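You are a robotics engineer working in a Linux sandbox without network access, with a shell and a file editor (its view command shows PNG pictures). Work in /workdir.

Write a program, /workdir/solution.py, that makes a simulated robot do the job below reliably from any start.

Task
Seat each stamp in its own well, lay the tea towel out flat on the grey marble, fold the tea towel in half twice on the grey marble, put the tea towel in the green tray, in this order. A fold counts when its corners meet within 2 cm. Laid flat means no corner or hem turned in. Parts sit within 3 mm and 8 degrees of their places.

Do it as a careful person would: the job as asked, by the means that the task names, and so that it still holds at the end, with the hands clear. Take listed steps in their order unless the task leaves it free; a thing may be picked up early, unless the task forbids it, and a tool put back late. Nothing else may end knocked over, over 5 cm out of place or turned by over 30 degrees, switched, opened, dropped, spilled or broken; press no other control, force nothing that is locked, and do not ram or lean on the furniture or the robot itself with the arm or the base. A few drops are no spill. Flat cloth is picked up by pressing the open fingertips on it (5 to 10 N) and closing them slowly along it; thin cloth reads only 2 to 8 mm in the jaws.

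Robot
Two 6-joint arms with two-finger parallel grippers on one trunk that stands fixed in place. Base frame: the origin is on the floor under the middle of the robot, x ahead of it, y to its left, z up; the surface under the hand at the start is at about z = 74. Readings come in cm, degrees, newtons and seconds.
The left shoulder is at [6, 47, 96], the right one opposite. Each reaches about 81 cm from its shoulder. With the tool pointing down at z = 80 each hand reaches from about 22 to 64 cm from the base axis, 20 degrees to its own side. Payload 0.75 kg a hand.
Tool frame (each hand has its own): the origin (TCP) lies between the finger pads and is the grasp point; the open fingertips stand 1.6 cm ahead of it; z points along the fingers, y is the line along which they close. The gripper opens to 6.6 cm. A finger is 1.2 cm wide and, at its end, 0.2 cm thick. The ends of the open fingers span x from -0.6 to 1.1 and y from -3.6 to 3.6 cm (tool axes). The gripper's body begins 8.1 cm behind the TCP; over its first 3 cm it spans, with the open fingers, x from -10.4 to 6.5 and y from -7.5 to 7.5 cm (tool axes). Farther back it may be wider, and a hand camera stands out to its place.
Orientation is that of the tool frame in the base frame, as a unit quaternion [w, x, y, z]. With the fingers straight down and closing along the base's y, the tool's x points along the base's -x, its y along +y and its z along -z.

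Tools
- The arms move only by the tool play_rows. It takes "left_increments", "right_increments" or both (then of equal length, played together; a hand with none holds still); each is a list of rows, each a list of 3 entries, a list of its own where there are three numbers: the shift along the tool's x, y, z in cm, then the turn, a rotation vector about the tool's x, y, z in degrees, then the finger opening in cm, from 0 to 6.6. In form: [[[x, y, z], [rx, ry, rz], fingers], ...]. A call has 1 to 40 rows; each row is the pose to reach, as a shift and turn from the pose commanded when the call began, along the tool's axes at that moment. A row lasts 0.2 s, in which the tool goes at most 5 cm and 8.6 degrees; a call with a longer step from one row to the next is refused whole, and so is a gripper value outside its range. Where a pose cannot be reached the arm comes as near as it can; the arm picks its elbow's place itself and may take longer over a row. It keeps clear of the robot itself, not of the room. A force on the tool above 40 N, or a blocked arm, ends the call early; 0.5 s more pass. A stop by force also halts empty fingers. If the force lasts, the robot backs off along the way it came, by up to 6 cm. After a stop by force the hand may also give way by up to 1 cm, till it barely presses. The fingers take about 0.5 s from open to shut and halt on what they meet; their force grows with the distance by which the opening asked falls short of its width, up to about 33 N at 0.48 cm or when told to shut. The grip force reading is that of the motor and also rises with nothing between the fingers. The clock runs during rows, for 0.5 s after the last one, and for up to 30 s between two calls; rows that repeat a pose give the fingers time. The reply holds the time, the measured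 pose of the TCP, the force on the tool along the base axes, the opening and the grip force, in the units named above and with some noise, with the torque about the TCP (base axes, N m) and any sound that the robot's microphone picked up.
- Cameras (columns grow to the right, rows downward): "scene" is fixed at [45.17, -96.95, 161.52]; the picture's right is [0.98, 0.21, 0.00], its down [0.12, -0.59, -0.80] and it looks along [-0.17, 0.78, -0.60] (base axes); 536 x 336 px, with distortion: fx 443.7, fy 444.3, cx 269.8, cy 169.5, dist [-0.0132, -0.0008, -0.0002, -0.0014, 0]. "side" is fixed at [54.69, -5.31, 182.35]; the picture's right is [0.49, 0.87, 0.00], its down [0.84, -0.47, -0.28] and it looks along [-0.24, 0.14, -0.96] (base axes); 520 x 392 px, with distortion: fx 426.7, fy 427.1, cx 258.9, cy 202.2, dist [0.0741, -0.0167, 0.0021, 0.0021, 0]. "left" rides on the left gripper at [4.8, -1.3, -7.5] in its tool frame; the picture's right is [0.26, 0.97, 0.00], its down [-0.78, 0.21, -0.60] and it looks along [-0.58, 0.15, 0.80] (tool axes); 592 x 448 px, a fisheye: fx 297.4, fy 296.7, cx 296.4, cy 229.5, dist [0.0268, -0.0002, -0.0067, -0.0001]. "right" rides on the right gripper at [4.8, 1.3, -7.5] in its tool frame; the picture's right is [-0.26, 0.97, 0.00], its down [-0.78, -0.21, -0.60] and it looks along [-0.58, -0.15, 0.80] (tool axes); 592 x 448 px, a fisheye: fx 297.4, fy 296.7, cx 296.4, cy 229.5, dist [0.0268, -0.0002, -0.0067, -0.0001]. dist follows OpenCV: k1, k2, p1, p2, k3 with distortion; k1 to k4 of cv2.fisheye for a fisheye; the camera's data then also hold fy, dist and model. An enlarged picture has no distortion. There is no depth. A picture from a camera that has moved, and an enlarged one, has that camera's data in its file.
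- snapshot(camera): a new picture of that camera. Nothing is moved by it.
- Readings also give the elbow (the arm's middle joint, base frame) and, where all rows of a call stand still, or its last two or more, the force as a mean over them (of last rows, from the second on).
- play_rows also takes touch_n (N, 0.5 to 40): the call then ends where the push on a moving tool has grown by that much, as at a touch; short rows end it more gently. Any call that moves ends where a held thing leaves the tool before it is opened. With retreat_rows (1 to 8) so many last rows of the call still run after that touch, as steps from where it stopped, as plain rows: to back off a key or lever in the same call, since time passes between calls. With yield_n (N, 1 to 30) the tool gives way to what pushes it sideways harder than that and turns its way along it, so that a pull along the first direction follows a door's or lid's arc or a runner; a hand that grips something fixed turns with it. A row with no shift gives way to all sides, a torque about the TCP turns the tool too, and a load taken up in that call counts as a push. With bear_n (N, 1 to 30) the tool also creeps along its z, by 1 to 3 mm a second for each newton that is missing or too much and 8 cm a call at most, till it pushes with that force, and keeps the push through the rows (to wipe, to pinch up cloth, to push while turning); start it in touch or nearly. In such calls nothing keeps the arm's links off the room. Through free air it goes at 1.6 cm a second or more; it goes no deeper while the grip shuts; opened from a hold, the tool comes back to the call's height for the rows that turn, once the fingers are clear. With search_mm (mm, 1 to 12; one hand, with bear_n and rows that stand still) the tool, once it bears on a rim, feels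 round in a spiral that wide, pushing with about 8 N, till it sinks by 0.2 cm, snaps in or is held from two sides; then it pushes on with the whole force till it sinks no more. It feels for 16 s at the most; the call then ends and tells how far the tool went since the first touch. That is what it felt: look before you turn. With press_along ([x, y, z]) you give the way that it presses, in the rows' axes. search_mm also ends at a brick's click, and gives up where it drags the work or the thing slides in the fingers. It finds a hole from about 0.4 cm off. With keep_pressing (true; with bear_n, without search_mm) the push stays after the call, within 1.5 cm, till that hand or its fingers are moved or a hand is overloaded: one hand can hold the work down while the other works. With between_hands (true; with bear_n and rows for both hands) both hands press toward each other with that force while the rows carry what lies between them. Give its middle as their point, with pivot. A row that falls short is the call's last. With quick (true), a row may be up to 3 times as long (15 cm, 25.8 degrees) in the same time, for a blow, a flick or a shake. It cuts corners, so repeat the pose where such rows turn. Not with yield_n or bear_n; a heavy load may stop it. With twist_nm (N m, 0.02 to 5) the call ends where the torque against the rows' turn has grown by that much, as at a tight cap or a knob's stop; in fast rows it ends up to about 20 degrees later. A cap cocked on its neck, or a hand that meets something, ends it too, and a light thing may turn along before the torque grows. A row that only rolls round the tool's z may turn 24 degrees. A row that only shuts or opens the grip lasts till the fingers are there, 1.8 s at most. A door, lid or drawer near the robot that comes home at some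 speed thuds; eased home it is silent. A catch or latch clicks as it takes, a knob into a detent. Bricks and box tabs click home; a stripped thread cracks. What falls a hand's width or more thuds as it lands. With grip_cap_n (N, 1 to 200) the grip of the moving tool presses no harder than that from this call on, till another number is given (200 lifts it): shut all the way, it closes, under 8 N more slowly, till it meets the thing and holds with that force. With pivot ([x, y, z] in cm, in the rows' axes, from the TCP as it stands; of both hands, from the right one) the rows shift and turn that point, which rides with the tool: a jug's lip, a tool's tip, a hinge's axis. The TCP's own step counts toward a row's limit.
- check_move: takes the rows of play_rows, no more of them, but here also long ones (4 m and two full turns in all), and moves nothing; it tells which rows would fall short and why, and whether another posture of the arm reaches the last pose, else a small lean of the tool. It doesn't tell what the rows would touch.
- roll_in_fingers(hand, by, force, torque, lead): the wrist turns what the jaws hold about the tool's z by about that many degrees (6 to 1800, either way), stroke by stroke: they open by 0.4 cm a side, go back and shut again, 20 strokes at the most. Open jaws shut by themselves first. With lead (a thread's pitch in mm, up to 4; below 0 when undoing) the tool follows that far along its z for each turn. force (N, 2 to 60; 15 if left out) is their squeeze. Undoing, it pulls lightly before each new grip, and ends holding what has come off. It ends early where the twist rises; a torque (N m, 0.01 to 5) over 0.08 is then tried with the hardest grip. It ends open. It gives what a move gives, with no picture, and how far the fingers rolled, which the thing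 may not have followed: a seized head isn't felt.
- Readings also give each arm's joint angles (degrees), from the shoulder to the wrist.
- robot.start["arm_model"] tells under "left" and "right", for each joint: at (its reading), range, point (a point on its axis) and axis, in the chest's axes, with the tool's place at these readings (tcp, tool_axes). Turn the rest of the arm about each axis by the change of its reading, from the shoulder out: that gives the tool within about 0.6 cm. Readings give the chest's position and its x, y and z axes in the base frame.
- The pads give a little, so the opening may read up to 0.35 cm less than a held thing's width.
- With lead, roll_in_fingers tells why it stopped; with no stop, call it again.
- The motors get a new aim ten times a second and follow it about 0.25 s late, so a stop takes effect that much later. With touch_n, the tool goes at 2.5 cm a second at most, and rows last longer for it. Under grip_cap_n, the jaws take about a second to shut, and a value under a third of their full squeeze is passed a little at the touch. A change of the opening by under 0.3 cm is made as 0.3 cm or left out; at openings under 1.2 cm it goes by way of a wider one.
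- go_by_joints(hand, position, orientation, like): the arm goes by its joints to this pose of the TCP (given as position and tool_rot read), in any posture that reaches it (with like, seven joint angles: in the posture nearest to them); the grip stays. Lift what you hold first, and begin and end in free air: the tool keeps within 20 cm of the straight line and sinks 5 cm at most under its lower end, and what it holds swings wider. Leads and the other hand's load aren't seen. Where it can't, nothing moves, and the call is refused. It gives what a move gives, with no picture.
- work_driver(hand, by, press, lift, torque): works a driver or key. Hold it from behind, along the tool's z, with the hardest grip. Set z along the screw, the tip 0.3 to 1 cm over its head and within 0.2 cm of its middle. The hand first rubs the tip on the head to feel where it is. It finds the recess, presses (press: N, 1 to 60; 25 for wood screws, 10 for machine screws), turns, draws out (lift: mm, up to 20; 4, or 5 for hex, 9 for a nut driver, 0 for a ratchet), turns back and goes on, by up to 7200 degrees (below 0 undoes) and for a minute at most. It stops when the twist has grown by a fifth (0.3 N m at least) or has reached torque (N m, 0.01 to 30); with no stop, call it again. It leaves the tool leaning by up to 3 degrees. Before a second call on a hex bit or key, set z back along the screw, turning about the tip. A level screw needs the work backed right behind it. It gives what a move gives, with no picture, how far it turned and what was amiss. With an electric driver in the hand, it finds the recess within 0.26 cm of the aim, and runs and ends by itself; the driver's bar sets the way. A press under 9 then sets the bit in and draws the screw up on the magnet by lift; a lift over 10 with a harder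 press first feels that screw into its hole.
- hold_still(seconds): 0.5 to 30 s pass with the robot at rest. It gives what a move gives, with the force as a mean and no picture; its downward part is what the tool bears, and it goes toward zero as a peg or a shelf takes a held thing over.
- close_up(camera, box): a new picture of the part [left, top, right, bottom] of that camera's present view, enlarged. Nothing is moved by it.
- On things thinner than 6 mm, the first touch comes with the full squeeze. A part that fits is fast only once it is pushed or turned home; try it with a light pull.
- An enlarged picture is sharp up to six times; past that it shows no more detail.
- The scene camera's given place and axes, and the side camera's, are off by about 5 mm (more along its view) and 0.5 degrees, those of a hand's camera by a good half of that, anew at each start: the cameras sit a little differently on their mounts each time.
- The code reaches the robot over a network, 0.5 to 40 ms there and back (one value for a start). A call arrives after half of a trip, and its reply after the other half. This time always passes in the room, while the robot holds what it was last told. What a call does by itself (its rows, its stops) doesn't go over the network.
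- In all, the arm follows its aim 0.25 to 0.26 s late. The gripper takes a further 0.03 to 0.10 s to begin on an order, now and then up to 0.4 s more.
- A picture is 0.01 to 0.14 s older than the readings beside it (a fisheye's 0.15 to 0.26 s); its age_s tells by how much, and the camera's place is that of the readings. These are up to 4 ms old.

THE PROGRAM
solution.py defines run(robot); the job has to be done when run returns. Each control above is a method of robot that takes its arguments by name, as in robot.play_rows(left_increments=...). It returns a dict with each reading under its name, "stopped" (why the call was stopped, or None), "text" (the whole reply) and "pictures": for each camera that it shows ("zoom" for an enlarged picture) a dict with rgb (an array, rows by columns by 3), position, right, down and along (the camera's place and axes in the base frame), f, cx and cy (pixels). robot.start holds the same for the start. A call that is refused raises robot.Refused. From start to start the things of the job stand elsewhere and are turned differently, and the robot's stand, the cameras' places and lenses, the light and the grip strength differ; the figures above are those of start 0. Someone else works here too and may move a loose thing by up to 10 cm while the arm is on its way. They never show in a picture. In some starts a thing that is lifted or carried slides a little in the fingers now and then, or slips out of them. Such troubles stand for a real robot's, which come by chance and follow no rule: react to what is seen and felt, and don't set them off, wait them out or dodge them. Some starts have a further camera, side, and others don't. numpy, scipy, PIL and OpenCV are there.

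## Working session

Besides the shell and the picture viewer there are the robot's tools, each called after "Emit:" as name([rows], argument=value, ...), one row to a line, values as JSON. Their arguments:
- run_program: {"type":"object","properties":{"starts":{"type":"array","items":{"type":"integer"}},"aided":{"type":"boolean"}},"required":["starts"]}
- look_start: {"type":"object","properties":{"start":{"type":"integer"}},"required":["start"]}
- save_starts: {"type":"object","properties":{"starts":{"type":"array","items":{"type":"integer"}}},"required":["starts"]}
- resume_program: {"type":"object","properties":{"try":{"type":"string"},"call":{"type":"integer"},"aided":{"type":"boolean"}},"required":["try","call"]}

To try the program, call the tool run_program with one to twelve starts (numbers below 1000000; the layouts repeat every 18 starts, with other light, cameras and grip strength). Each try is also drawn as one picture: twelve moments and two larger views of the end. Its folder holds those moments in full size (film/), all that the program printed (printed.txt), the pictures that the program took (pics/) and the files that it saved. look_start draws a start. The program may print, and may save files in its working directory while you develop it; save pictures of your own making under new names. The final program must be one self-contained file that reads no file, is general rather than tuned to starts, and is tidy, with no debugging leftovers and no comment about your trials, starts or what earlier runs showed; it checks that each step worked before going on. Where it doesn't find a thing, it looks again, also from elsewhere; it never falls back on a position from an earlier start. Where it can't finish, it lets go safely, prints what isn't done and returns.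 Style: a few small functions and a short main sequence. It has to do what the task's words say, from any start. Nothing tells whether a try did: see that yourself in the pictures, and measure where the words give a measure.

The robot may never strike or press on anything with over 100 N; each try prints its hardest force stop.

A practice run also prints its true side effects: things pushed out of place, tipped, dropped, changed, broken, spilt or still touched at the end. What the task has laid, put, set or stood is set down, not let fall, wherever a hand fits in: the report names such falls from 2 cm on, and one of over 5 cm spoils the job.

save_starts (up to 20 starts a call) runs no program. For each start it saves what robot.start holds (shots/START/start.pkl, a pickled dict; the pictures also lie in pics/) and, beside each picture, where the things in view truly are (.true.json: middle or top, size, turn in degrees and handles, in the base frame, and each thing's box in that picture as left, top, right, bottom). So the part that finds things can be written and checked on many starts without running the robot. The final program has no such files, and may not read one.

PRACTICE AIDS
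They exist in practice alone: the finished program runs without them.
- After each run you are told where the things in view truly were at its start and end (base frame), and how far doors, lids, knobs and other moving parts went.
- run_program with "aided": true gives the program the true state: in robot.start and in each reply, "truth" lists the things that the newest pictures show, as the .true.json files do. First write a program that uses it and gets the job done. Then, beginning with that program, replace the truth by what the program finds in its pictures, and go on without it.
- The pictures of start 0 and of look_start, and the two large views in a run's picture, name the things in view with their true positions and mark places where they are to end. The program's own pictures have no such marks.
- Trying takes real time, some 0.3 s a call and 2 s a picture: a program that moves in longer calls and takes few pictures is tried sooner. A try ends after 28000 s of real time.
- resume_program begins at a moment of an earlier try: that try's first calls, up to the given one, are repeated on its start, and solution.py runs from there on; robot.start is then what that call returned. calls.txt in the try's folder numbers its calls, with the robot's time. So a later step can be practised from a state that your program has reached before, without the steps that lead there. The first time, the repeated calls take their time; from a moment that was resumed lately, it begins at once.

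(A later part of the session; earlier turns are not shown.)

```bash
cd /workdir; cat dev/src/e_cloth.py
```

```text
# ---------------------------------------------------------------- handling cloth

TIPS = vec(0.25, 0, FINGERTIP)
INWARD = {"left": -90, "right": 90}
INSET = 1.2
OVER_BODY = 11
BLUE_LENGTH = LENGTH - WHITE_STRIPE
SPAN = BLUE_LENGTH - 2 * INSET


def box(middle, half):
    return np.array([at(middle + np.multiply(half, signs), TABLE) for signs in itertools.product((-1, 0, 1), repeat=2)])


def out_of_view(arms, hand, pose, points):
    """By how many pixels points would lie outside of the picture or behind the fingertips, with the tool at this pose."""
    camera = carried(arms.camera(hand), arms.pose(hand), pose)
    tips = project(camera, pose[0] + pose[1].apply([[1.1, -3.3, FINGERTIP], [1.1, 3.3, FINGERTIP]]))
    spots = project(camera, points)
    return max(0, -3 * spots.min(), (spots[:, 1] - np.polyval(np.polyfit(*tips.T, 1), spots[:, 0])).max())


def overlook(arms, hand, points, yaw=0):
    """A picture of these points, from as low and as nearly overhead as will show them best."""
    centre, yaw, views = points.mean(0)[:2], yaw + 15 * SIGN[hand], []
    for height, back in itertools.product(range(87, 130, 5), range(-2, 24, 3)):
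        place = at(centre - back * way(yaw) - max(height - 93, 0) / 2.5 * way(heading(hand, centre)), height)
        turn = upright(hand, place, yaw)
        if room(hand, place, turn) >= 5 and place[0] > 10:
            views.append((out_of_view(arms, hand, (place, turn), points), place, turn))
            if views[-1][0] == 0:
                break
    if not views:
        raise Trouble("there is no place to look from")
    arms.fingers(hand, OPEN)
    arms.jump(hand, *min(views, key=lambda view: view[0])[1:])
    return arms.look(hand, points)


def find_tray(arms, near):
    for offset in ((0, 0), (0, 0), (0, 14), (0, -16), (0, -32)):
        seen = see_tray(overlook(arms, "left", box(near + offset, TRAY / 2 + 3), -90))
        if seen and np.abs(seen[1] - TRAY).max() < 1.5:
            return seen[0], seen[2]
        near = seen[0] if seen else near
    raise Trouble("the green tray was not found")


class Site:
    """Where the marble and the tray are, and the stretch of marble that the tray leaves free."""

    def __init__(self, arms):
        arms.park("right")
        sightings = []
        for y in (15, 30, 0, -15):
            sightings.append(see_marble(overlook(arms, "left", box(vec(41, y), MARBLE / 2 + 2))))
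            self.marble, contrast = max(sightings, key=lambda seen: seen[1])
            if contrast > 0.12:
                break
        self.tray, self.tray_turn = find_tray(arms, self.marble + [0, 32])
        self.edge = self.marble[0] - MARBLE[0] / 2 - 2
        self.low = self.marble[1] - MARBLE[1] / 2
        rim = placed(box(vec(0, 0), TRAY / 2 - [1, 0]), np.r_[self.tray, 0, self.tray_turn, 0, 0])[:, 1].min()
        self.middle = min(self.low + LENGTH / 2 + 1.3, (self.low + rim) / 2)

    def off_tray(self, places):
        """How far outside of the tray's rim places are."""
        return (np.abs((places - self.tray) @ np.transpose([way(self.tray_turn), way(self.tray_turn + 90)])) - TRAY / 2).max(-1)

    def is_open(self, spot):
        """Whether the fingers can come down on the worktop here."""
        return spot[0] > self.edge + 5.6 and spot[1] > self.low + 0.3 and self.off_tray(spot) > 1


def survey(arms, site, beyond=0.5):
    """The towel as it lies on the marble, and up to some cm beyond that on the board."""
    if not holds_cloth(arms, "right"):
        arms.park("right")
    pictures = [overlook(arms, "left", box(site.marble + [side * 10.5, -beyond / 2], (10.5, (MARBLE[1] + beyond) / 2 + 1))) for side in (-1, 1)]
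    return Towel(pictures, site.marble - MARBLE / 2 - [6, beyond], site.marble + MARBLE / 2 + 6)


def tips_at(hand, point, yaw=None, lean=0):
    """The stop of a path that has the fingertips at a point."""
    turn = upright(hand, point + [0, 0, FINGERTIP], yaw, lean)
    return point - turn.apply(TIPS), turn, None


def tips_of(pose):
    return pose[0] + pose[1].apply(TIPS)


def yaw_of(turn):
    """The yaw that a tool would have if it were set upright."""
    x, y, _, _ = turn.as_quat()
    return wrap(2 * np.degrees(np.arctan2(-x, y)))


def lean_of(turn):
    return np.degrees(np.arccos(min(-turn.apply([0, 0, 1])[2], 1)))


def carry(arms, paths, step=2.0, **options):
    """Follow paths with cloth in the hands."""
    if not arms.follow(paths, step, **options):
        raise Trouble("the arms were held up")
    if not all(holds_cloth(arms, hand) for hand in paths):
        raise Trouble("the towel slipped out of the fingers")


def holds_cloth(arms, hand):
    return arms.grip[hand] == 0 and arms.gap(hand) > 0.07


def pinch_turn(hand, spot, yaw, towards, least=0, most=40):
    """The most upright turn, leaning toward one of these bearings, with which the fingertips reach a spot."""
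    turns = (tool(yaw, lean, toward) for lean in np.arange(least, most + 1, 2) for toward in towards)
    return next((turn for turn in turns if room(hand, at(spot, TABLE) - turn.apply(TIPS), turn) >= 4), None)


def come_down(arms, hand, spot, turn, width, astride=0):
    """Bring the open fingertips just over a spot. Unless they are to stand astride something so many cm high,
    they come down shut and open at the bottom, which pushes overhanging folds aside."""
    point = at(spot - 0.3 * way(heading(hand, spot)), TABLE + 0.6 + astride) - turn.apply(TIPS)
    over = point + [0, 0, 5]
    high = at(over, max(arms.goal(hand)[0][2], over[2]))
    coming = turn if room(hand, high, turn) >= 3 else upright(hand, high, yaw_of(turn))
    arms.follow({hand: [(high, coming, width if astride else 0.6), (over, turn, None)]})
    if not arms.sink(hand, point, 1.3 + astride):
        raise Trouble("the fingers met something beside the towel")
    arms.fingers(hand, width, width)


def levelled(arms, hand):
    """Motor angles that roll the hand until its fingertips stand equally low."""
    point, turn = arms.motor_pose(hand)
    return inverse(hand, point, turn * Rot.from_rotvec([arms.pose(hand)[1].apply([0, 1, 0])[2], 0, 0]), arms.sent[hand])


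def pinch(arms, hands, force, wait=5):
    """Press the open fingertips evenly on the cloth, and close them along it."""
    press = dict(bear_n=force, press_along=unit(sum(arms.goal(hand)[1].inv().apply([0, 0, -1]) for hand in hands)).tolist())
    arms.send({hand: [np.r_[arms.sent[hand], arms.grip[hand]]] * wait for hand in hands}, **press)
    for _ in range(3):
        if all(abs(arms.pose(hand)[1].apply([0, 1, 0])[2]) < 0.003 for hand in hands):
            break
        arms.send({hand: [np.r_[levelled(arms, hand), arms.grip[hand]]] * 2 for hand in hands}, **press)
    HOOK[0]("pressed")
    for _ in range(3):
        if arms.send({hand: [np.r_[arms.sent[hand], share * arms.gap(hand)] for share in (0.67, 0.33, 0, 0)] for hand in hands}, **press):
            break
    arms.grip.update(dict.fromkeys(hands, 0))


def lift(arms, hands, by=3):
    """Raise the pinched cloth a little. False if a hand comes up empty."""
    arms.follow({hand: [(arms.goal(hand)[0] + [0, 0, by], None, None)] for hand in hands}, step=1)
    for hand in HANDS:
        arms.recover_aim(hand)
    return all(holds_cloth(arms, hand) for hand in hands)


def pick_up(arms, hand, spot, turn, width, astride=0):
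    """Pinch the cloth at a spot and lift it. False if the hand comes up empty."""
    come_down(arms, hand, spot, turn, width, astride)
    pinch(arms, [hand], min(2 * width, 10), 5 + round(4 * astride))
    return lift(arms, [hand])


def slide(arms, hand, spot, shift):
    """Press on the towel with shut fingers, and draw it a little way along."""
    start, stop = at(spot, TABLE - 0.2), at(spot + shift, TABLE - 0.2)
    arms.park(OTHER[hand])
    arms.fingers(hand, 0)
    arms.jump(hand, *tips_at(hand, start + [0, 0, 10])[:2])
    arms.follow({hand: [tips_at(hand, point) for point in (start + [0, 0, 2], start, stop, stop + [0, 0, 3])]}, step=1.2)
    arms.follow({hand: [(*tips_at(hand, stop + [0, 0, 12])[:2], OPEN)]})


def let_go(arms, *hands, ahead=(0, 0)):
    """Open the fingers and draw them off the cloth, over the edge that they held."""
    def stop(hand, by, lean):
        return tips_at(hand, tips_of(arms.goal(hand)) + by, yaw_of(arms.goal(hand)[1]), lean)[:2]
    arms.follow({hand: [(None, None, 2.0)] * 3 + [(*stop(hand, at(ahead, 1.2), lean_of(arms.goal(hand)[1])), None)] for hand in hands}, step=0.8)
    arms.follow({hand: [(*stop(hand, vec(0, -3 * SIGN[hand], 8), 10), OPEN)] for hand in hands})


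def set_down(arms, site):
    """Lower whatever the hands still hold onto the marble, and open them."""
    holding = [hand for hand in HANDS if holds_cloth(arms, hand)]
    for hand in HANDS:
        if hand not in holding:
            arms.follow({hand: [(None, None, 3.0), (at(arms.goal(hand)[0], max(arms.goal(hand)[0][2], 88)), None, OPEN)]})
            arms.park(hand)
    if holding:
        places = {"left": vec(38, site.middle + 8), "right": vec(34, site.low + 10)}
        arms.follow({hand: [tips_at(hand, at(places[hand], z), INWARD[hand]) for z in (100, TABLE + 5)] for hand in holding})
        let_go(arms, *holding)


# ---------------------------------------------------------------- spreading the towel

def long_hem_grip(corner, width):
    """Spot and yaw for fingers that close across the long hem at a corner."""
    return corner.place + INSET * corner.along + (width / 2 - 0.5) * corner.across, bearing(corner.along)


def short_hem_grip(corner, width):
    """The same across the short hem, which needs only a narrow strip to lie free."""
    return corner.place + (width / 2 - 0.7) * corner.along + 0.95 * corner.across, bearing(corner.across) - 10


def reach_for(site, hand, spot, yaw):
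    """Spot and turn for a pinch; None if that is out of reach."""
    yaw = heading(hand, spot) + np.clip(wrap(yaw - heading(hand, spot)), -167, 167)
    turn = pinch_turn(hand, spot, yaw, [yaw, yaw + 180])
    return (spot, turn) if turn is not None and site.is_open(spot) else None


def take_corner(arms, site, hand, near, reach, suits, grip=long_hem_grip, senses=(1, -1)):
    """Pick up the best corner that a close look shows within some cm of a place; gives it, or None."""
    for width in (3.4, 4.2, 5.0):
        for _ in range(3):
            picture = view_from_above(arms, hand, near, 89 + reach / 2, 0, box(near, reach + 6))
            corners = [c for c in Towel([picture], near - reach - 8, near + reach + 8).corners(senses)
                       if c.score > 0.4 and norm(c.place - near) < reach and suits(c) and reach_for(site, hand, *grip(c, width))]
            if not corners:
                return None
            corner, centred = corners[0], norm(corners[0].place - near) < 4
            near, reach = corner.place, 5
            if centred:
                break
        if pick_up(arms, hand, *reach_for(site, hand, *grip(corner, width)), width) and arms.gap(hand) > 0.135:
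            return corner
        arms.fingers(hand, OPEN)
    return None


def take_first_corner(arms, site, towel):
    """Pick the towel up with the left hand by a corner from which the short hem runs to the left of the long one."""
    def suits(corner):
        return corner.score > 0.47 and corner.sense > 0
    heaped = len(towel.places) < 0.35 * LENGTH * WIDTH * SCALE ** 2
    leads = [(1.1 if heaped else 0.6, towel.outline[site.off_tray(towel.outline).argmax()])]
    leads += [corner[:2] for corner in towel.corners() if suits(corner)]
    places = [place for _, place in sorted(leads, key=lambda lead: -lead[0]) if norm(place - SHOULDER["left"][:2]) < 70][:3]
    return any(take_corner(arms, site, "left", place, 7, suits, short_hem_grip, [1] if heaped else [1, -1]) for place in places)


def take_fold(arms, site, towel, hand, nearness):
    """Pinch the heaped towel as near to something as the hand can."""
    for spot in sorted(towel.inner(), key=nearness)[:300]:
        grip = site.off_tray(spot) > 3 and reach_for(site, hand, spot, heading(hand, spot))
        if grip:
            arms.jump(hand, *tips_at(hand, at(spot, TABLE + 14))[:2])
            return pick_up(arms, hand, *grip, 5.5, astride=1.4)
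    return False


def pull_off_tray(arms, site, towel):
    """Hold the tray back with the left hand while the right hand draws the towel off its rim."""
    def distance(spot):
        return norm(spot - SHOULDER["right"][:2])
    spot = min(towel.inner(), key=distance)
    if distance(spot) > 65:
        slide(arms, "left", spot, (62 - distance(spot)) * way(heading("right", spot)))
        towel = survey(arms, site)
    arms.park("left")
    if not take_fold(arms, site, towel, "right", distance):
        raise Trouble("the towel could not be drawn off the tray")
    wall = at(site.tray + (TRAY[1] / 2 - 2.2) * way(site.tray_turn + 90), TRAY_FLOOR)
    arms.jump("left", *tips_at("left", wall + [0, 0, 10], site.tray_turn - 90)[:2])
    arms.follow({"left": [tips_at("left", wall + [0, 0, z], site.tray_turn - 90) for z in (3, 0.3)]}, step=1.2)
    arms.follow({"right": [tips_at("right", vec(site.edge + x, site.low + y, TABLE + 6)) for x, y in ((13, 5), (11, -14))]}, step=1.5)
    HOOK[0]("pulled")
    arms.shift("left", vec(0, 0, 12))
    site.tray, site.tray_turn = find_tray(arms, site.tray)
    arms.park("left")
    carry(arms, {"right": [tips_at("right", vec(site.edge + x, site.low + y, TABLE + z)) for x, y, z in ((10, -4, 14), (18, 14, 12), (22, 9, 2))]})
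    let_go(arms, "right")


def trail(arms, site, spin=-42):
    """The left hand lets the towel hang, and draws its lower end up over the worktop's edge; gives about where that end lies."""
    start = vec(site.edge - 2.5, np.clip(site.low + 3, -8, -2))
    here, turn = arms.goal("left")
    before = wrap(yaw_of(turn) - heading("left", here))

    def held(place, z, share=1):
        return tips_at("left", at(place, TABLE + z), heading("left", place) + before + share * (spin - before))
    arms.park("right")
    rise = [held(here, z, 0) for z in (22, 40) if TABLE + z > here[2]]
    carry(arms, {"left": rise + [held(start + [out, 0], 54, share) for out, share in ((12, 0), (5, 0.5), (0, 1))]}, step=3)
    arms.wait(1)
    carry(arms, {"left": [held(start + offset, z) for offset, z in (((0, 0), 45), ((12, 5.6), 42), ((34.5, 28), 31))]})
    return start + [13, 10]


def shake_out(arms, site, towel):
    """Lift the heap straight up by any fold, and lay it down trailing, which brings out a corner."""
    if not take_fold(arms, site, towel, "left", site.off_tray):
        raise Trouble("the towel could not be picked up")
    trail(arms, site, 0)
    carry(arms, {"left": [tips_at("left", vec(48, site.middle + 6, TABLE + 4), INWARD["left"])]})
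    let_go(arms, "left")


def take_tip(arms, site, near):
    """The right hand pinches the towel a little inside of the tip that trails farthest behind the left hand."""
    for width in (3.4, 4.4, 5.4):
        picture = view_from_above(arms, "right", near, 95, 0, box(near, 19))
        towel = Towel([picture], np.maximum(near - 21, [0, site.low - 0.5]), near + 21)
        near = towel.outline[norm(towel.outline - arms.goal("left")[0][:2]).argmax()]
        inward = unit(towel.places[norm(towel.places - near) < 8].mean(0) - near)
        grips = (reach_for(site, "right", spot, heading("right", spot)) for spot in near + np.outer((4.6, 6, 7.5), inward))
        grip = next(filter(None, grips), None)
        if grip and pick_up(arms, "right", *grip, width, astride=0.3):
            return
        arms.fingers("right", OPEN)
    raise Trouble("the trailing tip of the towel was not caught")


def stretch(arms, right, most, yaws):
    """Hang the towel between the hands and part them until it is taut; gives their distance then."""
    def apart(pose):
        return norm(tips_of(pose("left")) - tips_of(pose("right")))

    def halfway(hand):
        point, turn = arms.goal(hand)
        return tips_at(hand, at((point + ends[hand]) / 2, TABLE + 24), yaws[hand] + wrap(yaw_of(turn) - yaws[hand]) / 2)
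    first = np.clip(apart(arms.pose) - 1, 26, most - 5)
    ends = {"right": right, "left": right + [0, first, 0]}
    carry(arms, {hand: [halfway(hand), tips_at(hand, ends[hand], yaws[hand])] for hand in HANDS})
    lags = []
    for span in np.linspace(first, most, int((most - first) / 1.4) + 2)[1:]:
        carry(arms, {"left": [tips_at("left", right + [0, span, 0], yaws["left"])], "right": [(None, None, None)]})
        lags.append(span - apart(arms.pose))
        if lags[-1] > min(lags) + 0.8:
            break
    return apart(arms.pose)


def over_edge(depth, reach):
    """Distances from the worktop's edge, and heights, that draw cloth hanging so deep up over that edge."""
    return [(4, depth + 3), (-4, depth + 2), (-4, max(depth - 3.5, OVER_BODY)), (3, max(depth - 6, OVER_BODY)), (reach - 10, 4.4), (reach, 1.4)]


def carry_edge(arms, site, right, span, path, yaws, line=90, **options):
    """Take what is stretched between the hands along distances from the worktop's edge, heights and perhaps leans."""
    def stop(hand, x, z, lean=0):
        place = vec(site.edge + x, right) + span * way(line) * (hand == "left")
        return tips_at(hand, at(place, TABLE + max(z, 3.6 * (site.off_tray(place) < 2))), yaws[hand], lean)
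    carry(arms, {hand: [stop(hand, *stage) for stage in path] for hand in HANDS}, **options)


def lay_diagonal(arms, site):
    """Lay the towel down double along the diagonal from the corner that the left hand keeps; gives where that is."""
    take_tip(arms, site, trail(arms, site))
    right, yaws = site.low + 3, {"left": -60, "right": 90}
    span = stretch(arms, vec(site.edge + 8, right, TABLE + 33), 45.5, yaws) - 0.6
    carry_edge(arms, site, right, span, over_edge(23.5, 33.5), yaws)
    let_go(arms, "right")
    return tips_of(arms.goal("left"))[:2]


def take_long_edge(arms, site):
    """The right hand takes the other end of the long edge whose corner the left hand holds.
    False, with both hands empty, if that end does not come to lie on top."""
    def suits(corner):
        chord = kept - corner.place
        return corner.score > 0.48 and corner.sense < 0 and 36 < norm(chord) < 46 and corner.along @ unit(chord) > 0.8
    for again in (False, True):
        if again:
            arms.park("right")
            carry(arms, {"left": [tips_at("left", at(site.marble + [8, 8], TABLE + 18), -60)]})
        kept = lay_diagonal(arms, site)
        near = kept + 42 * way(-122)
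        towel = Towel([overlook(arms, "right", box(near + [9, 6], 16), 30)], np.maximum(near - 12, [0, site.low - 0.5]), near + 28)
        tip = next(filter(suits, towel.corners()), None)
        if tip and abs(towel.stripe_way(kept - [6, 24], tip.across, 5) @ tip.across) < 0.8:
            break
        if tip and take_corner(arms, site, "right", tip.place, 5, suits):
            return True
    let_go(arms, "left")
    return False


def long_edge(site, towel):
    """Two corners with a whole long edge between them, if the hands can reach them."""
    corners = [corner for corner in towel.corners() if corner.score > 0.6]
    edges = []
    for left, right in itertools.permutations(corners, 2):
        edge, chord = {"right": right, "left": left}, left.place - right.place
        if (abs(norm(chord) - BLUE_LENGTH) < 2.5 and chord[1] > 20 and min(right.along @ unit(chord), -left.along @ unit(chord)) > 0.9
                and right.sense != left.sense and all(reach_for(site, hand, *long_hem_grip(edge[hand], 3.4)) for hand in HANDS)):
            edges.append(edge)
    return max(edges, key=lambda edge: min(corner.score for corner in edge.values()), default=None)


def lay_flat(arms, site, outward, yaws):
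    """Lay the towel down by the long edge that the hands hold, with the same face up as where they took it.
    Toward the robot that takes a brisk pull, so that the lower hem trails when it lands."""
    right = site.middle - LENGTH / 2 + INSET
    span = stretch(arms, vec(site.edge + (8 if outward else 30), right, TABLE + 33), SPAN + 0.3, yaws) - 0.6
    if outward:
        carry_edge(arms, site, right, span, over_edge(26.5, 35), yaws)
    else:
        carry_edge(arms, site, right + 1.4, span, [(41, 33, 52)], yaws, step=1.2)
        arms.wait(1.5)
        carry_edge(arms, site, right + 1.4, span, [(35, 30, 42), (28.5, 25.5, 32), (22, 18, 20), (15.5, 9.5, 8)], yaws, step=14, quick=True)
        carry_edge(arms, site, site.low + 1.4, span, [(9.0, 1.5)], yaws, line=91.8)
    let_go(arms, *HANDS, ahead=(2 if outward else -1.5, 0))


def open_further(arms, site, towel):
    """Do what brings the towel nearer to lying flat."""
    edge = long_edge(site, towel)
    if edge:
        if not all(take_corner(arms, site, hand, corner.place, 4, lambda seen: seen.sense == corner.sense) for hand, corner in edge.items()):
            raise Trouble("the corners of the towel were not caught")
        lay_flat(arms, site, edge["right"].sense > 0, INWARD)
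    elif not take_first_corner(arms, site, towel):
        shake_out(arms, site, towel)
    elif take_long_edge(arms, site):
        lay_flat(arms, site, False, {"left": -10, "right": 90})


def spread(arms, site):
    """Lay the towel out flat; gives how it then lies."""
    on_tray = True
    for attempt in range(ROUNDS[0] + 1):
        towel = survey(arms, site)
        if towel.misfit(BLUE_LENGTH, WIDTH) < 1.5 + 0.1 * attempt:
            return towel
        if attempt == ROUNDS[0]:
            raise Trouble("the towel could not be laid flat")
        try:
            on_tray = on_tray and site.off_tray(towel.places).min() < -0.5
            (pull_off_tray if on_tray else open_further)(arms, site, towel)
        except Trouble as trouble:
            print(f"{trouble}; starting anew")
            set_down(arms, site)


ROUNDS = [2]
FORCE = [10]
BIAS = [0.3]
HOOK = [lambda *tag: None]
```

```bash
cd /workdir; cat dev/src/a_core.py
```

```text
"""Seat the biscuit stamps, then spread, fold and put away the tea towel.

Lengths are in cm, angles in degrees, and places in the robot's base frame.
"""
import itertools
from collections import namedtuple

import cv2
import numpy as np
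from scipy import ndimage
from scipy.optimize import least_squares, minimize
from scipy.spatial.transform import Rotation as Rot

TABLE = 74.0
HANDS = ("left", "right")
OTHER = {"left": "right", "right": "left"}
SIGN = {"left": -1, "right": 1}
SHOULDER = {"left": np.array([6.0, 47, 96]), "right": np.array([6.0, -47, 96])}
UPPER_ARM, FOREARM, HAND, CRANK = 30.58, 30.0, 19.97, 11.25
LIMITS = np.array([[-175, 175], [-104, 70], [CRANK + 26, 178], [-175, 175], [-105, 126], [-175, 175]])
FINGERTIP = 1.65
OPEN = 6.6


class Trouble(Exception):
    """A step did not work out."""


# ---------------------------------------------------------------- geometry

def vec(*values):
    return np.array(values, float)


def unit(v):
    return np.asarray(v, float) / max(np.linalg.norm(v), 1e-9)


def norm(v):
    return np.linalg.norm(v, axis=-1)


def wrap(angle, period=360):
    return (angle + period / 2) % period - period / 2


def bearing(v):
    return np.degrees(np.arctan2(v[1], v[0]))


def way(angle):
    return vec(np.cos(np.radians(angle)), np.sin(np.radians(angle)))


def at(point, z):
    return vec(point[0], point[1], z)


def rz(angle):
    return Rot.from_rotvec([0, 0, np.radians(angle)])


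def ry(angle):
    return Rot.from_rotvec([0, np.radians(angle), 0])


def tool(yaw, lean=0, toward=None):
    """Fingers down with the camera looking along yaw, then tipped by lean to point toward a bearing."""
    toward = yaw if toward is None else toward
    return rz(toward) * ry(-lean) * rz(yaw - toward) * ry(180)


def heading(hand, point):
    return bearing(np.asarray(point)[:2] - SHOULDER[hand][:2])


def forward(hand, q):
    """Pose of the tool for six joint angles."""
    s = SIGN[hand]
    base = rz(s * q[0])
    fore = base * ry(q[1] + q[2])
    turn = fore * rz(s * q[3]) * ry(q[4]) * rz(s * q[5])
    elbow = SHOULDER[hand] + (base * ry(q[1] + CRANK)).apply([0, 0, UPPER_ARM])
    return elbow + fore.apply([0, 0, FOREARM]) + turn.apply([0, 0, HAND]), turn


def inverse(hand, point, turn, near=None):
    """Joint angles for a pose of the tool, with the wrist as near to a given posture as it can be."""
    s = SIGN[hand]
    wrist = point - turn.apply([0, 0, HAND]) - SHOULDER[hand]
    span, swing = norm(wrist), bearing(wrist)
    tip = np.degrees(np.arctan2(norm(wrist[:2]), wrist[2]))
    inner, outer = (np.degrees(np.arccos(np.clip((a * a + span * span - b * b) / (2 * a * span), -1, 1)))
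                    for a, b in ((UPPER_ARM, FOREARM), (FOREARM, UPPER_ARM)))
    rest = (rz(swing) * ry(tip + outer)).inv() * turn
    along = rest.apply([0, 0, 1])
    roll, bend = bearing(along), np.degrees(np.arccos(np.clip(along[2], -1, 1)))
    postures = []
    for r, b in ((roll, bend), (wrap(roll + 180), -bend)):
        spin = bearing(((rz(r) * ry(b)).inv() * rest).apply([1, 0, 0]))
        postures.append(vec(s * swing, tip - inner - CRANK, inner + outer + CRANK, s * r, b, s * spin))
    return min(postures, key=lambda q: abs(q[3]) if near is None else np.abs(q - near)[3:].sum())


def room(hand, point, turn):
    """How many degrees the tightest joint has left at this pose."""
    q = inverse(hand, point, turn)
    return min((q - LIMITS[:, 0]).min(), (LIMITS[:, 1] - q).min())


def upright(hand, point, yaw=None, least=0):
    """The most upright turn of the tool with which the hand reaches the point."""
    toward = heading(hand, point)
    turns = [tool(toward if yaw is None else yaw, lean, toward) for lean in np.arange(least, 120, 2)]
    return next((turn for turn in turns if room(hand, point, turn) >= 5), turns[0])


def droop(q, sense):
    """How far short of their commands friction and weight leave joints that last moved in this sense."""
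    levers = np.sin(np.radians([q[1] + CRANK, q[1] + q[2], q[1] + q[2] + q[4]]))
    rising = vec(-0.16, 0.7 * levers[0] - 0.2, -0.15, -0.06, -0.15, -0.22)
    falling = vec(0.16, 0.25 + levers @ [1.65, 1.2, 0.3], 0.75, 0.06, 0.3, 0.22)
    return (rising + falling + sense * (rising - falling)) / 2


# ---------------------------------------------------------------- the robot

class Arms:
    """The robot, driven by the true poses of its tools rather than by the motors' readings."""

    def __init__(self, robot):
        self.robot, self.read = robot, dict(robot.start)
        self.error = {h: np.zeros(12) for h in HANDS}
        self.grip = {h: OPEN for h in HANDS}
        self.sense = {h: np.zeros(6) for h in HANDS}
        self.sent, self.aim, self.moving = {}, {}, False
        for hand in HANDS:
            self.forget_aim(hand)

    def motor_pose(self, hand):
        w, x, y, z = self.read[hand + "_tool_rot"]
        return vec(*self.read[hand + "_position"]), Rot.from_quat([x, y, z, w])

    def motor_joints(self, hand):
        return inverse(hand, *self.motor_pose(hand), np.delete(self.read[hand + "_joint angles"], 2))

    def joints(self, hand):
        return self.motor_joints(hand) + self.error[hand][:6]

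    def pose(self, hand):
        return forward(hand, self.joints(hand))

    def goal(self, hand):
        return forward(hand, self.aim[hand])

    def gap(self, hand):
        return self.read[hand + "_finger_gap"]

    def forget_aim(self, hand):
        """The robot has dropped its command for the place where the hand now is."""
        self.sent[hand], self.aim[hand] = self.motor_joints(hand), self.joints(hand)

    def recover_aim(self, hand):
        """Tell the robot's present command from where the hand hangs after a move through free air."""
        self.aim[hand] = self.joints(hand)
        self.sent[hand] = self.motor_joints(hand) - droop(self.aim[hand], self.sense[hand])

    def call(self, control, **arguments):
        reply = getattr(self.robot, control)(**arguments)
        self.read.update(reply)
        self.moving = control != "hold_still"
        return reply

    def wait(self, seconds=0.5):
        self.call("hold_still", seconds=seconds)

    def command(self, hand, q, before):
        """Motor angles that bring the joints from before to q."""
        change = q - before
        self.sense[hand] = np.where(np.abs(change) > 0.02, np.sign(change), self.sense[hand])
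        return q - self.error[hand][:6] - droop(q, self.sense[hand])

    def send(self, rows, **options):
        """Play rows of motor angles and opening. False if the robot stopped early."""
        table = {h: np.vstack([np.r_[self.sent[h], self.grip[h]], rows[h]]) for h in rows}
        parts, pace = 1, 3 if options.get("quick") else 1
        for hand, t in table.items():
            poses = [forward(hand, q) for q in t]
            steps = [max(norm(b[0] - a[0]) / 4.4, np.degrees((a[1].inv() * b[1]).magnitude()) / 7.6) for a, b in zip(poses, poses[1:])]
            parts = np.maximum(parts, np.maximum(steps, np.abs(np.diff(t, axis=0)).max(1) / 15) / pace)
        ticks = np.r_[0, np.cumsum(np.ceil(parts))]
        for first in np.arange(0, ticks[-1], 40):
            now = np.arange(first + 1, min(first + 40, ticks[-1]) + 1)
            increments = {}
            for hand, t in table.items():
                origin, axes = forward(hand, self.sent[hand])
                increments[hand + "_increments"] = played = []
                for row in np.transpose([np.interp(now, ticks, column) for column in t.T]):
                    point, turn = forward(hand, row)
                    played.append([axes.inv().apply(point - origin).tolist(),
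                                   np.degrees((axes.inv() * turn).as_rotvec()).tolist(), float(np.clip(row[6], 0, OPEN))])
                self.sent[hand], self.grip[hand] = row[:6], row[6]
            reply = self.call("play_rows", **increments, **options)
            cut = bool(reply["stopped"]) or "out of reach" in reply["text"]
            if cut or "bear_n" in options:
                for hand in rows:
                    self.forget_aim(hand)
            if cut:
                return False
        return True

    def follow(self, paths, step=2.5, **options):
        """Take the hands together along straight lines through (point, turn, opening); None keeps a value."""
        last = {h: (*self.goal(h), self.grip[h]) for h in paths}
        rows = {h: [] for h in paths}
        for stage in zip(*paths.values()):
            ends = {h: [old if new is None else new for new, old in zip(stop, last[h])] for h, stop in zip(paths, stage)}
            swings = {h: (last[h][1].inv() * ends[h][1]).as_rotvec() for h in paths}
            count = int(np.ceil(max(max(norm(ends[h][0] - last[h][0]) / step, np.degrees(norm(swings[h])) / max(7, 1.6 * step), 0.5)
                                    for h in paths)))
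            for hand, share in itertools.product(paths, np.arange(1, count + 1) / count):
                (p0, turn, g0), (p1, _, g1) = last[hand], ends[hand]
                q = inverse(hand, p0 + share * (p1 - p0), turn * Rot.from_rotvec(share * swings[hand]), self.aim[hand])
                rows[hand].append(np.r_[self.command(hand, q, self.aim[hand]), g0 + share * (g1 - g0)])
                self.aim[hand] = q
            last = ends
        return self.send(rows, **options)

    def move(self, hand, point=None, turn=None, grip=None, **options):
        return self.follow({hand: [(point, turn, grip)]}, **options)

    def shift(self, hand, by, **options):
        return self.move(hand, self.goal(hand)[0] + by, **options)

    def fingers(self, hand, *openings, **options):
        return self.send({hand: [np.r_[self.sent[hand], g] for g in openings]}, **options)

    def jump(self, hand, point, turn):
        """Go through free air by the joints, which also changes the arm's posture where needed."""
        q = inverse(hand, point, turn)
        motors = self.command(hand, q, self.joints(hand))
        position, axes = forward(hand, motors)
        try:
            reply = self.call("go_by_joints", hand=hand, position=position.tolist(),
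                              orientation=np.roll(axes.as_quat(), 1).tolist(), like=np.insert(motors, 2, 0).tolist())
        except self.robot.Refused:
            return self.move(hand, point, turn)
        self.sent[hand], self.aim[hand] = motors, q
        if reply["stopped"]:
            self.forget_aim(hand)
        return not reply["stopped"]

    def sink(self, hand, point, give=0.55):
        """Go down to a point in stages. False if the hand is held up on the way."""
        start = self.goal(hand)[0]
        stages = max(1, int(np.ceil(norm(point - start) / 1.8)))
        for share in np.arange(1, stages + 1) / stages:
            if not self.move(hand, start + share * (point - start), step=0.7) or self.pose(hand)[0][2] > self.goal(hand)[0][2] + give:
                return False
        return True

    def lower_onto(self, hand, point, turn, within=0.05, tries=3):
        """Come down to a point from just above it, anew and corrected until the hand is really there."""
        aim, back = point, at(0.6 * way(heading(hand, point) + 135), 1.6)
        for _ in range(tries):
            if not self.follow({hand: [(aim + back, turn, None), (aim + back / 3, None, None), (aim, None, None)]}, step=0.9):
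                return False
            miss = point - self.pose(hand)[0]
            if norm(miss * [1, 1, 0.2]) < within:
                break
            aim = aim + 0.8 * miss
        return True

    def park(self, hand):
        point = vec(26, -58 * SIGN[hand], 104)
        self.jump(hand, point, upright(hand, point))

    def look(self, hand, around=None):
        """A picture from a hand's camera, with its true place; enlarged to the given points, if any."""
        if self.moving:
            self.wait()
        if around is None:
            picture = self.robot.snapshot(camera=hand)["pictures"][hand]
        else:
            spots = project(self.camera(hand), around)
            size = vec(*self.robot.start["pictures"][hand]["rgb"].shape[1::-1])
            box = np.r_[np.clip(spots.min(0), 0, size - 40), np.clip(spots.max(0), 40, size)]
            picture = self.robot.close_up(camera=hand, box=box.tolist())["pictures"]["zoom"]
        return corrected(dict(picture, rgb=brightened(picture["rgb"])), hand, self.motor_joints(hand), self.error[hand])

    def camera(self, hand):
        """Where the hand's camera now is, without taking a picture."""
        first = Arms(self.robot).motor_pose(hand)
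        picture = carried(self.robot.start["pictures"][hand], first, self.motor_pose(hand))
        return corrected(picture, hand, self.motor_joints(hand), self.error[hand])


# ---------------------------------------------------------------- cameras

def brightened(rgb):
    """The picture as it is, or smoothed and scaled up if the camera gave it far too little light."""
    level = np.percentile(rgb, 75)
    return rgb if level > 70 else np.uint8(np.minimum(cv2.GaussianBlur(np.float32(rgb), (0, 0), 1) * 160 / max(level, 1), 255))


def carried(camera, old, new):
    """The camera after the frame that it rides on has gone from one pose to another."""
    turn = new[1] * old[1].inv()
    axes = {name: turn.apply(vec(*camera[name])) for name in ("right", "down", "along")}
    return dict(camera, position=new[0] + turn.apply(camera["position"] - old[0]), **axes)


def corrected(camera, hand, q, error):
    """A hand camera's true place, given the errors of the six joints and of its mount."""
    point, turn = forward(hand, q + error[:6])
    true = point + turn.apply(error[6:9]), turn * Rot.from_rotvec(np.radians(error[9:]))
    return carried(camera, forward(hand, q), true)


def project(camera, points):
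    """Pixels at which points show."""
    offset = np.asarray(points, float) - camera["position"]
    x, y, z = (offset @ camera[name] for name in ("right", "down", "along"))
    k = camera.get("dist")
    if camera.get("model") == "fisheye":
        r = np.hypot(x, y) + 1e-9
        t = np.minimum(np.arctan2(r, z), 1.4)
        bent = t * np.polyval([*k[::-1], 1], t * t) / r
        u, v = x * bent, y * bent
    else:
        u, v = x / np.maximum(z, 1e-3), y / np.maximum(z, 1e-3)
        if k is not None:
            r2 = np.minimum(u * u + v * v, 1)
            g = np.polyval([k[4], k[1], k[0], 1], r2)
            u, v = u * g + 2 * k[2] * u * v + k[3] * (r2 + 2 * u * u), v * g + k[2] * (r2 + 2 * v * v) + 2 * k[3] * u * v
    return np.stack([camera["f"] * u + camera["cx"], camera.get("fy", camera["f"]) * v + camera["cy"]], -1)


def grid(low, high, z, scale):
    """Points of a level plane: rows run along x and columns along y, scale to the cm."""
    x, y = np.meshgrid(np.arange(low[0], high[0], 1 / scale), np.arange(low[1], high[1], 1 / scale), indexing="ij")
    return np.dstack([x, y, np.full_like(x, z)])


def redraw(camera, points):
    """The colours that the picture shows at a grid of points; black outside of it."""
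    spots = project(camera, points).astype(np.float32)
    return cv2.remap(np.asarray(camera["rgb"]), spots[..., 0], spots[..., 1], cv2.INTER_LINEAR)


def blueness(rgb):
    return np.log((rgb[..., 2] + 8.0) / (rgb[..., 0] + 8.0))


# ---------------------------------------------------------------- calibration

CALIBRATION_VIEWS = [(32, 4, 93, 0, 0), (42, 10, 94, 85, 0), (50, 5, 96, 0, 30),
                     (44, 9, 90, -85, 10), (36, 12, 101, 40, 0), (46, 0, 92, -40, 20)]


def table_marks(picture):
    """Distinct spots in the grain of the worktop: their places and their looks."""
    centre = picture["position"]
    points = grid(centre - 30, centre + 30, TABLE, 8)
    rgb = redraw(picture, points)
    grey = np.log(rgb.mean(2, dtype=np.float32) + 10)
    grain = np.uint8(np.clip(128 + 700 * (cv2.GaussianBlur(grey, (0, 0), 1) - cv2.GaussianBlur(grey, (0, 0), 10)), 0, 255))
    plain = (rgb.min(2) > 40) & (np.abs(blueness(rgb)) < 0.7) & (norm((points - centre)[..., :2]) < 1.7 * (centre[2] - TABLE))
    sift = cv2.SIFT_create(1500, contrastThreshold=0.015)
    found = sift.detect(grain, cv2.erode(np.uint8(plain), np.ones((13, 13))))
    marks, looks = sift.compute(grain, [cv2.KeyPoint(*spot, size, 0, 0, octave)
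                                        for spot, size, octave in {(m.pt, m.size, m.octave) for m in found}])
    return points[0, 0] + np.reshape([[m.pt[1] / 8, m.pt[0] / 8, 0] for m in marks], (-1, 3)), looks


def same_marks(first, second):
    """Places of the marks that two pictures share."""
    (here, a), (there, b) = first, second
    if min(len(here), len(there)) < 5:
        return here[:0], there[:0]
    unlike = (a * a).sum(1)[:, None] + (b * b).sum(1) - 2 * a @ b.T
    unlike[norm(here[:, None] - there) > 7] = 1e9
    best, two = unlike.argmin(1), np.partition(unlike, 1, axis=1)
    sure = (two[:, 0] < 0.55 * two[:, 1]) & (two[:, 1] < 1e9) & (unlike.argmin(0)[best] == np.arange(len(best)))
    return here[sure], there[best[sure]]


def fit_errors(views):
    """Joint and mount errors of both arms that make all views agree, and how many marks then do."""
    pairs = [(i, j, *same_marks(views[i][3], views[j][3])) for i, j in itertools.combinations(range(len(views)), 2)]
    spread = np.tile([1.5, 1, 1, 4, 2, 4] + [0.3] * 6, 2)

    def misses(errors):
        seen = [(picture, corrected(picture, hand, q, errors.reshape(2, 12)[HANDS.index(hand)])) for hand, q, picture, _ in views]
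        turns = [np.linalg.solve(*([c["right"], c["down"], c["along"]] for c in pair)) for pair in seen]

        def on_table(i, marks):
            rays, eye = (marks - seen[i][0]["position"]) @ turns[i], seen[i][1]["position"]
            return eye[:2] + rays[:, :2] * (TABLE - eye[2]) / rays[:, 2:]
        return np.vstack([on_table(i, a) - on_table(j, b) for i, j, a, b in pairs])

    errors = np.zeros(24)
    for tolerance in (3, 1.5, 0.7, 0.3, 0.15, 0.1, 0.1):
        trust = 1 / np.sqrt(1 + (norm(misses(errors)) / tolerance) ** 2)[:, None]
        errors = least_squares(lambda e: np.r_[(trust * misses(e)).ravel(), 0.3 * e / spread], errors, max_nfev=3).x
    return errors.reshape(2, 12), int((norm(misses(errors)) < 0.25).sum())


def calibrate(arms):
    """Learn how the tools truly stand, from views of the worktop in varied postures."""
    views = []
    arms.park("right")
    for extra in (0, 8):
        for hand in HANDS:
            for x, y, z, spin, lean in CALIBRATION_VIEWS:
                point = vec(x, -SIGN[hand] * (y + extra) + 8, z + extra / 2)
                arms.jump(hand, point, upright(hand, point, heading(hand, point) + spin, lean))
                picture = arms.look(hand)
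                views.append((hand, arms.motor_joints(hand), picture, table_marks(picture)))
            arms.park(hand)
        errors, agreeing = fit_errors(views)
        if agreeing > 300:
            arms.error = dict(zip(HANDS, errors))
            for hand in HANDS:
                arms.aim[hand] = arms.joints(hand)
            return [corrected(picture, hand, q, arms.error[hand]) for hand, q, picture, _ in views]
    raise Trouble("the hand cameras could not be calibrated")
```

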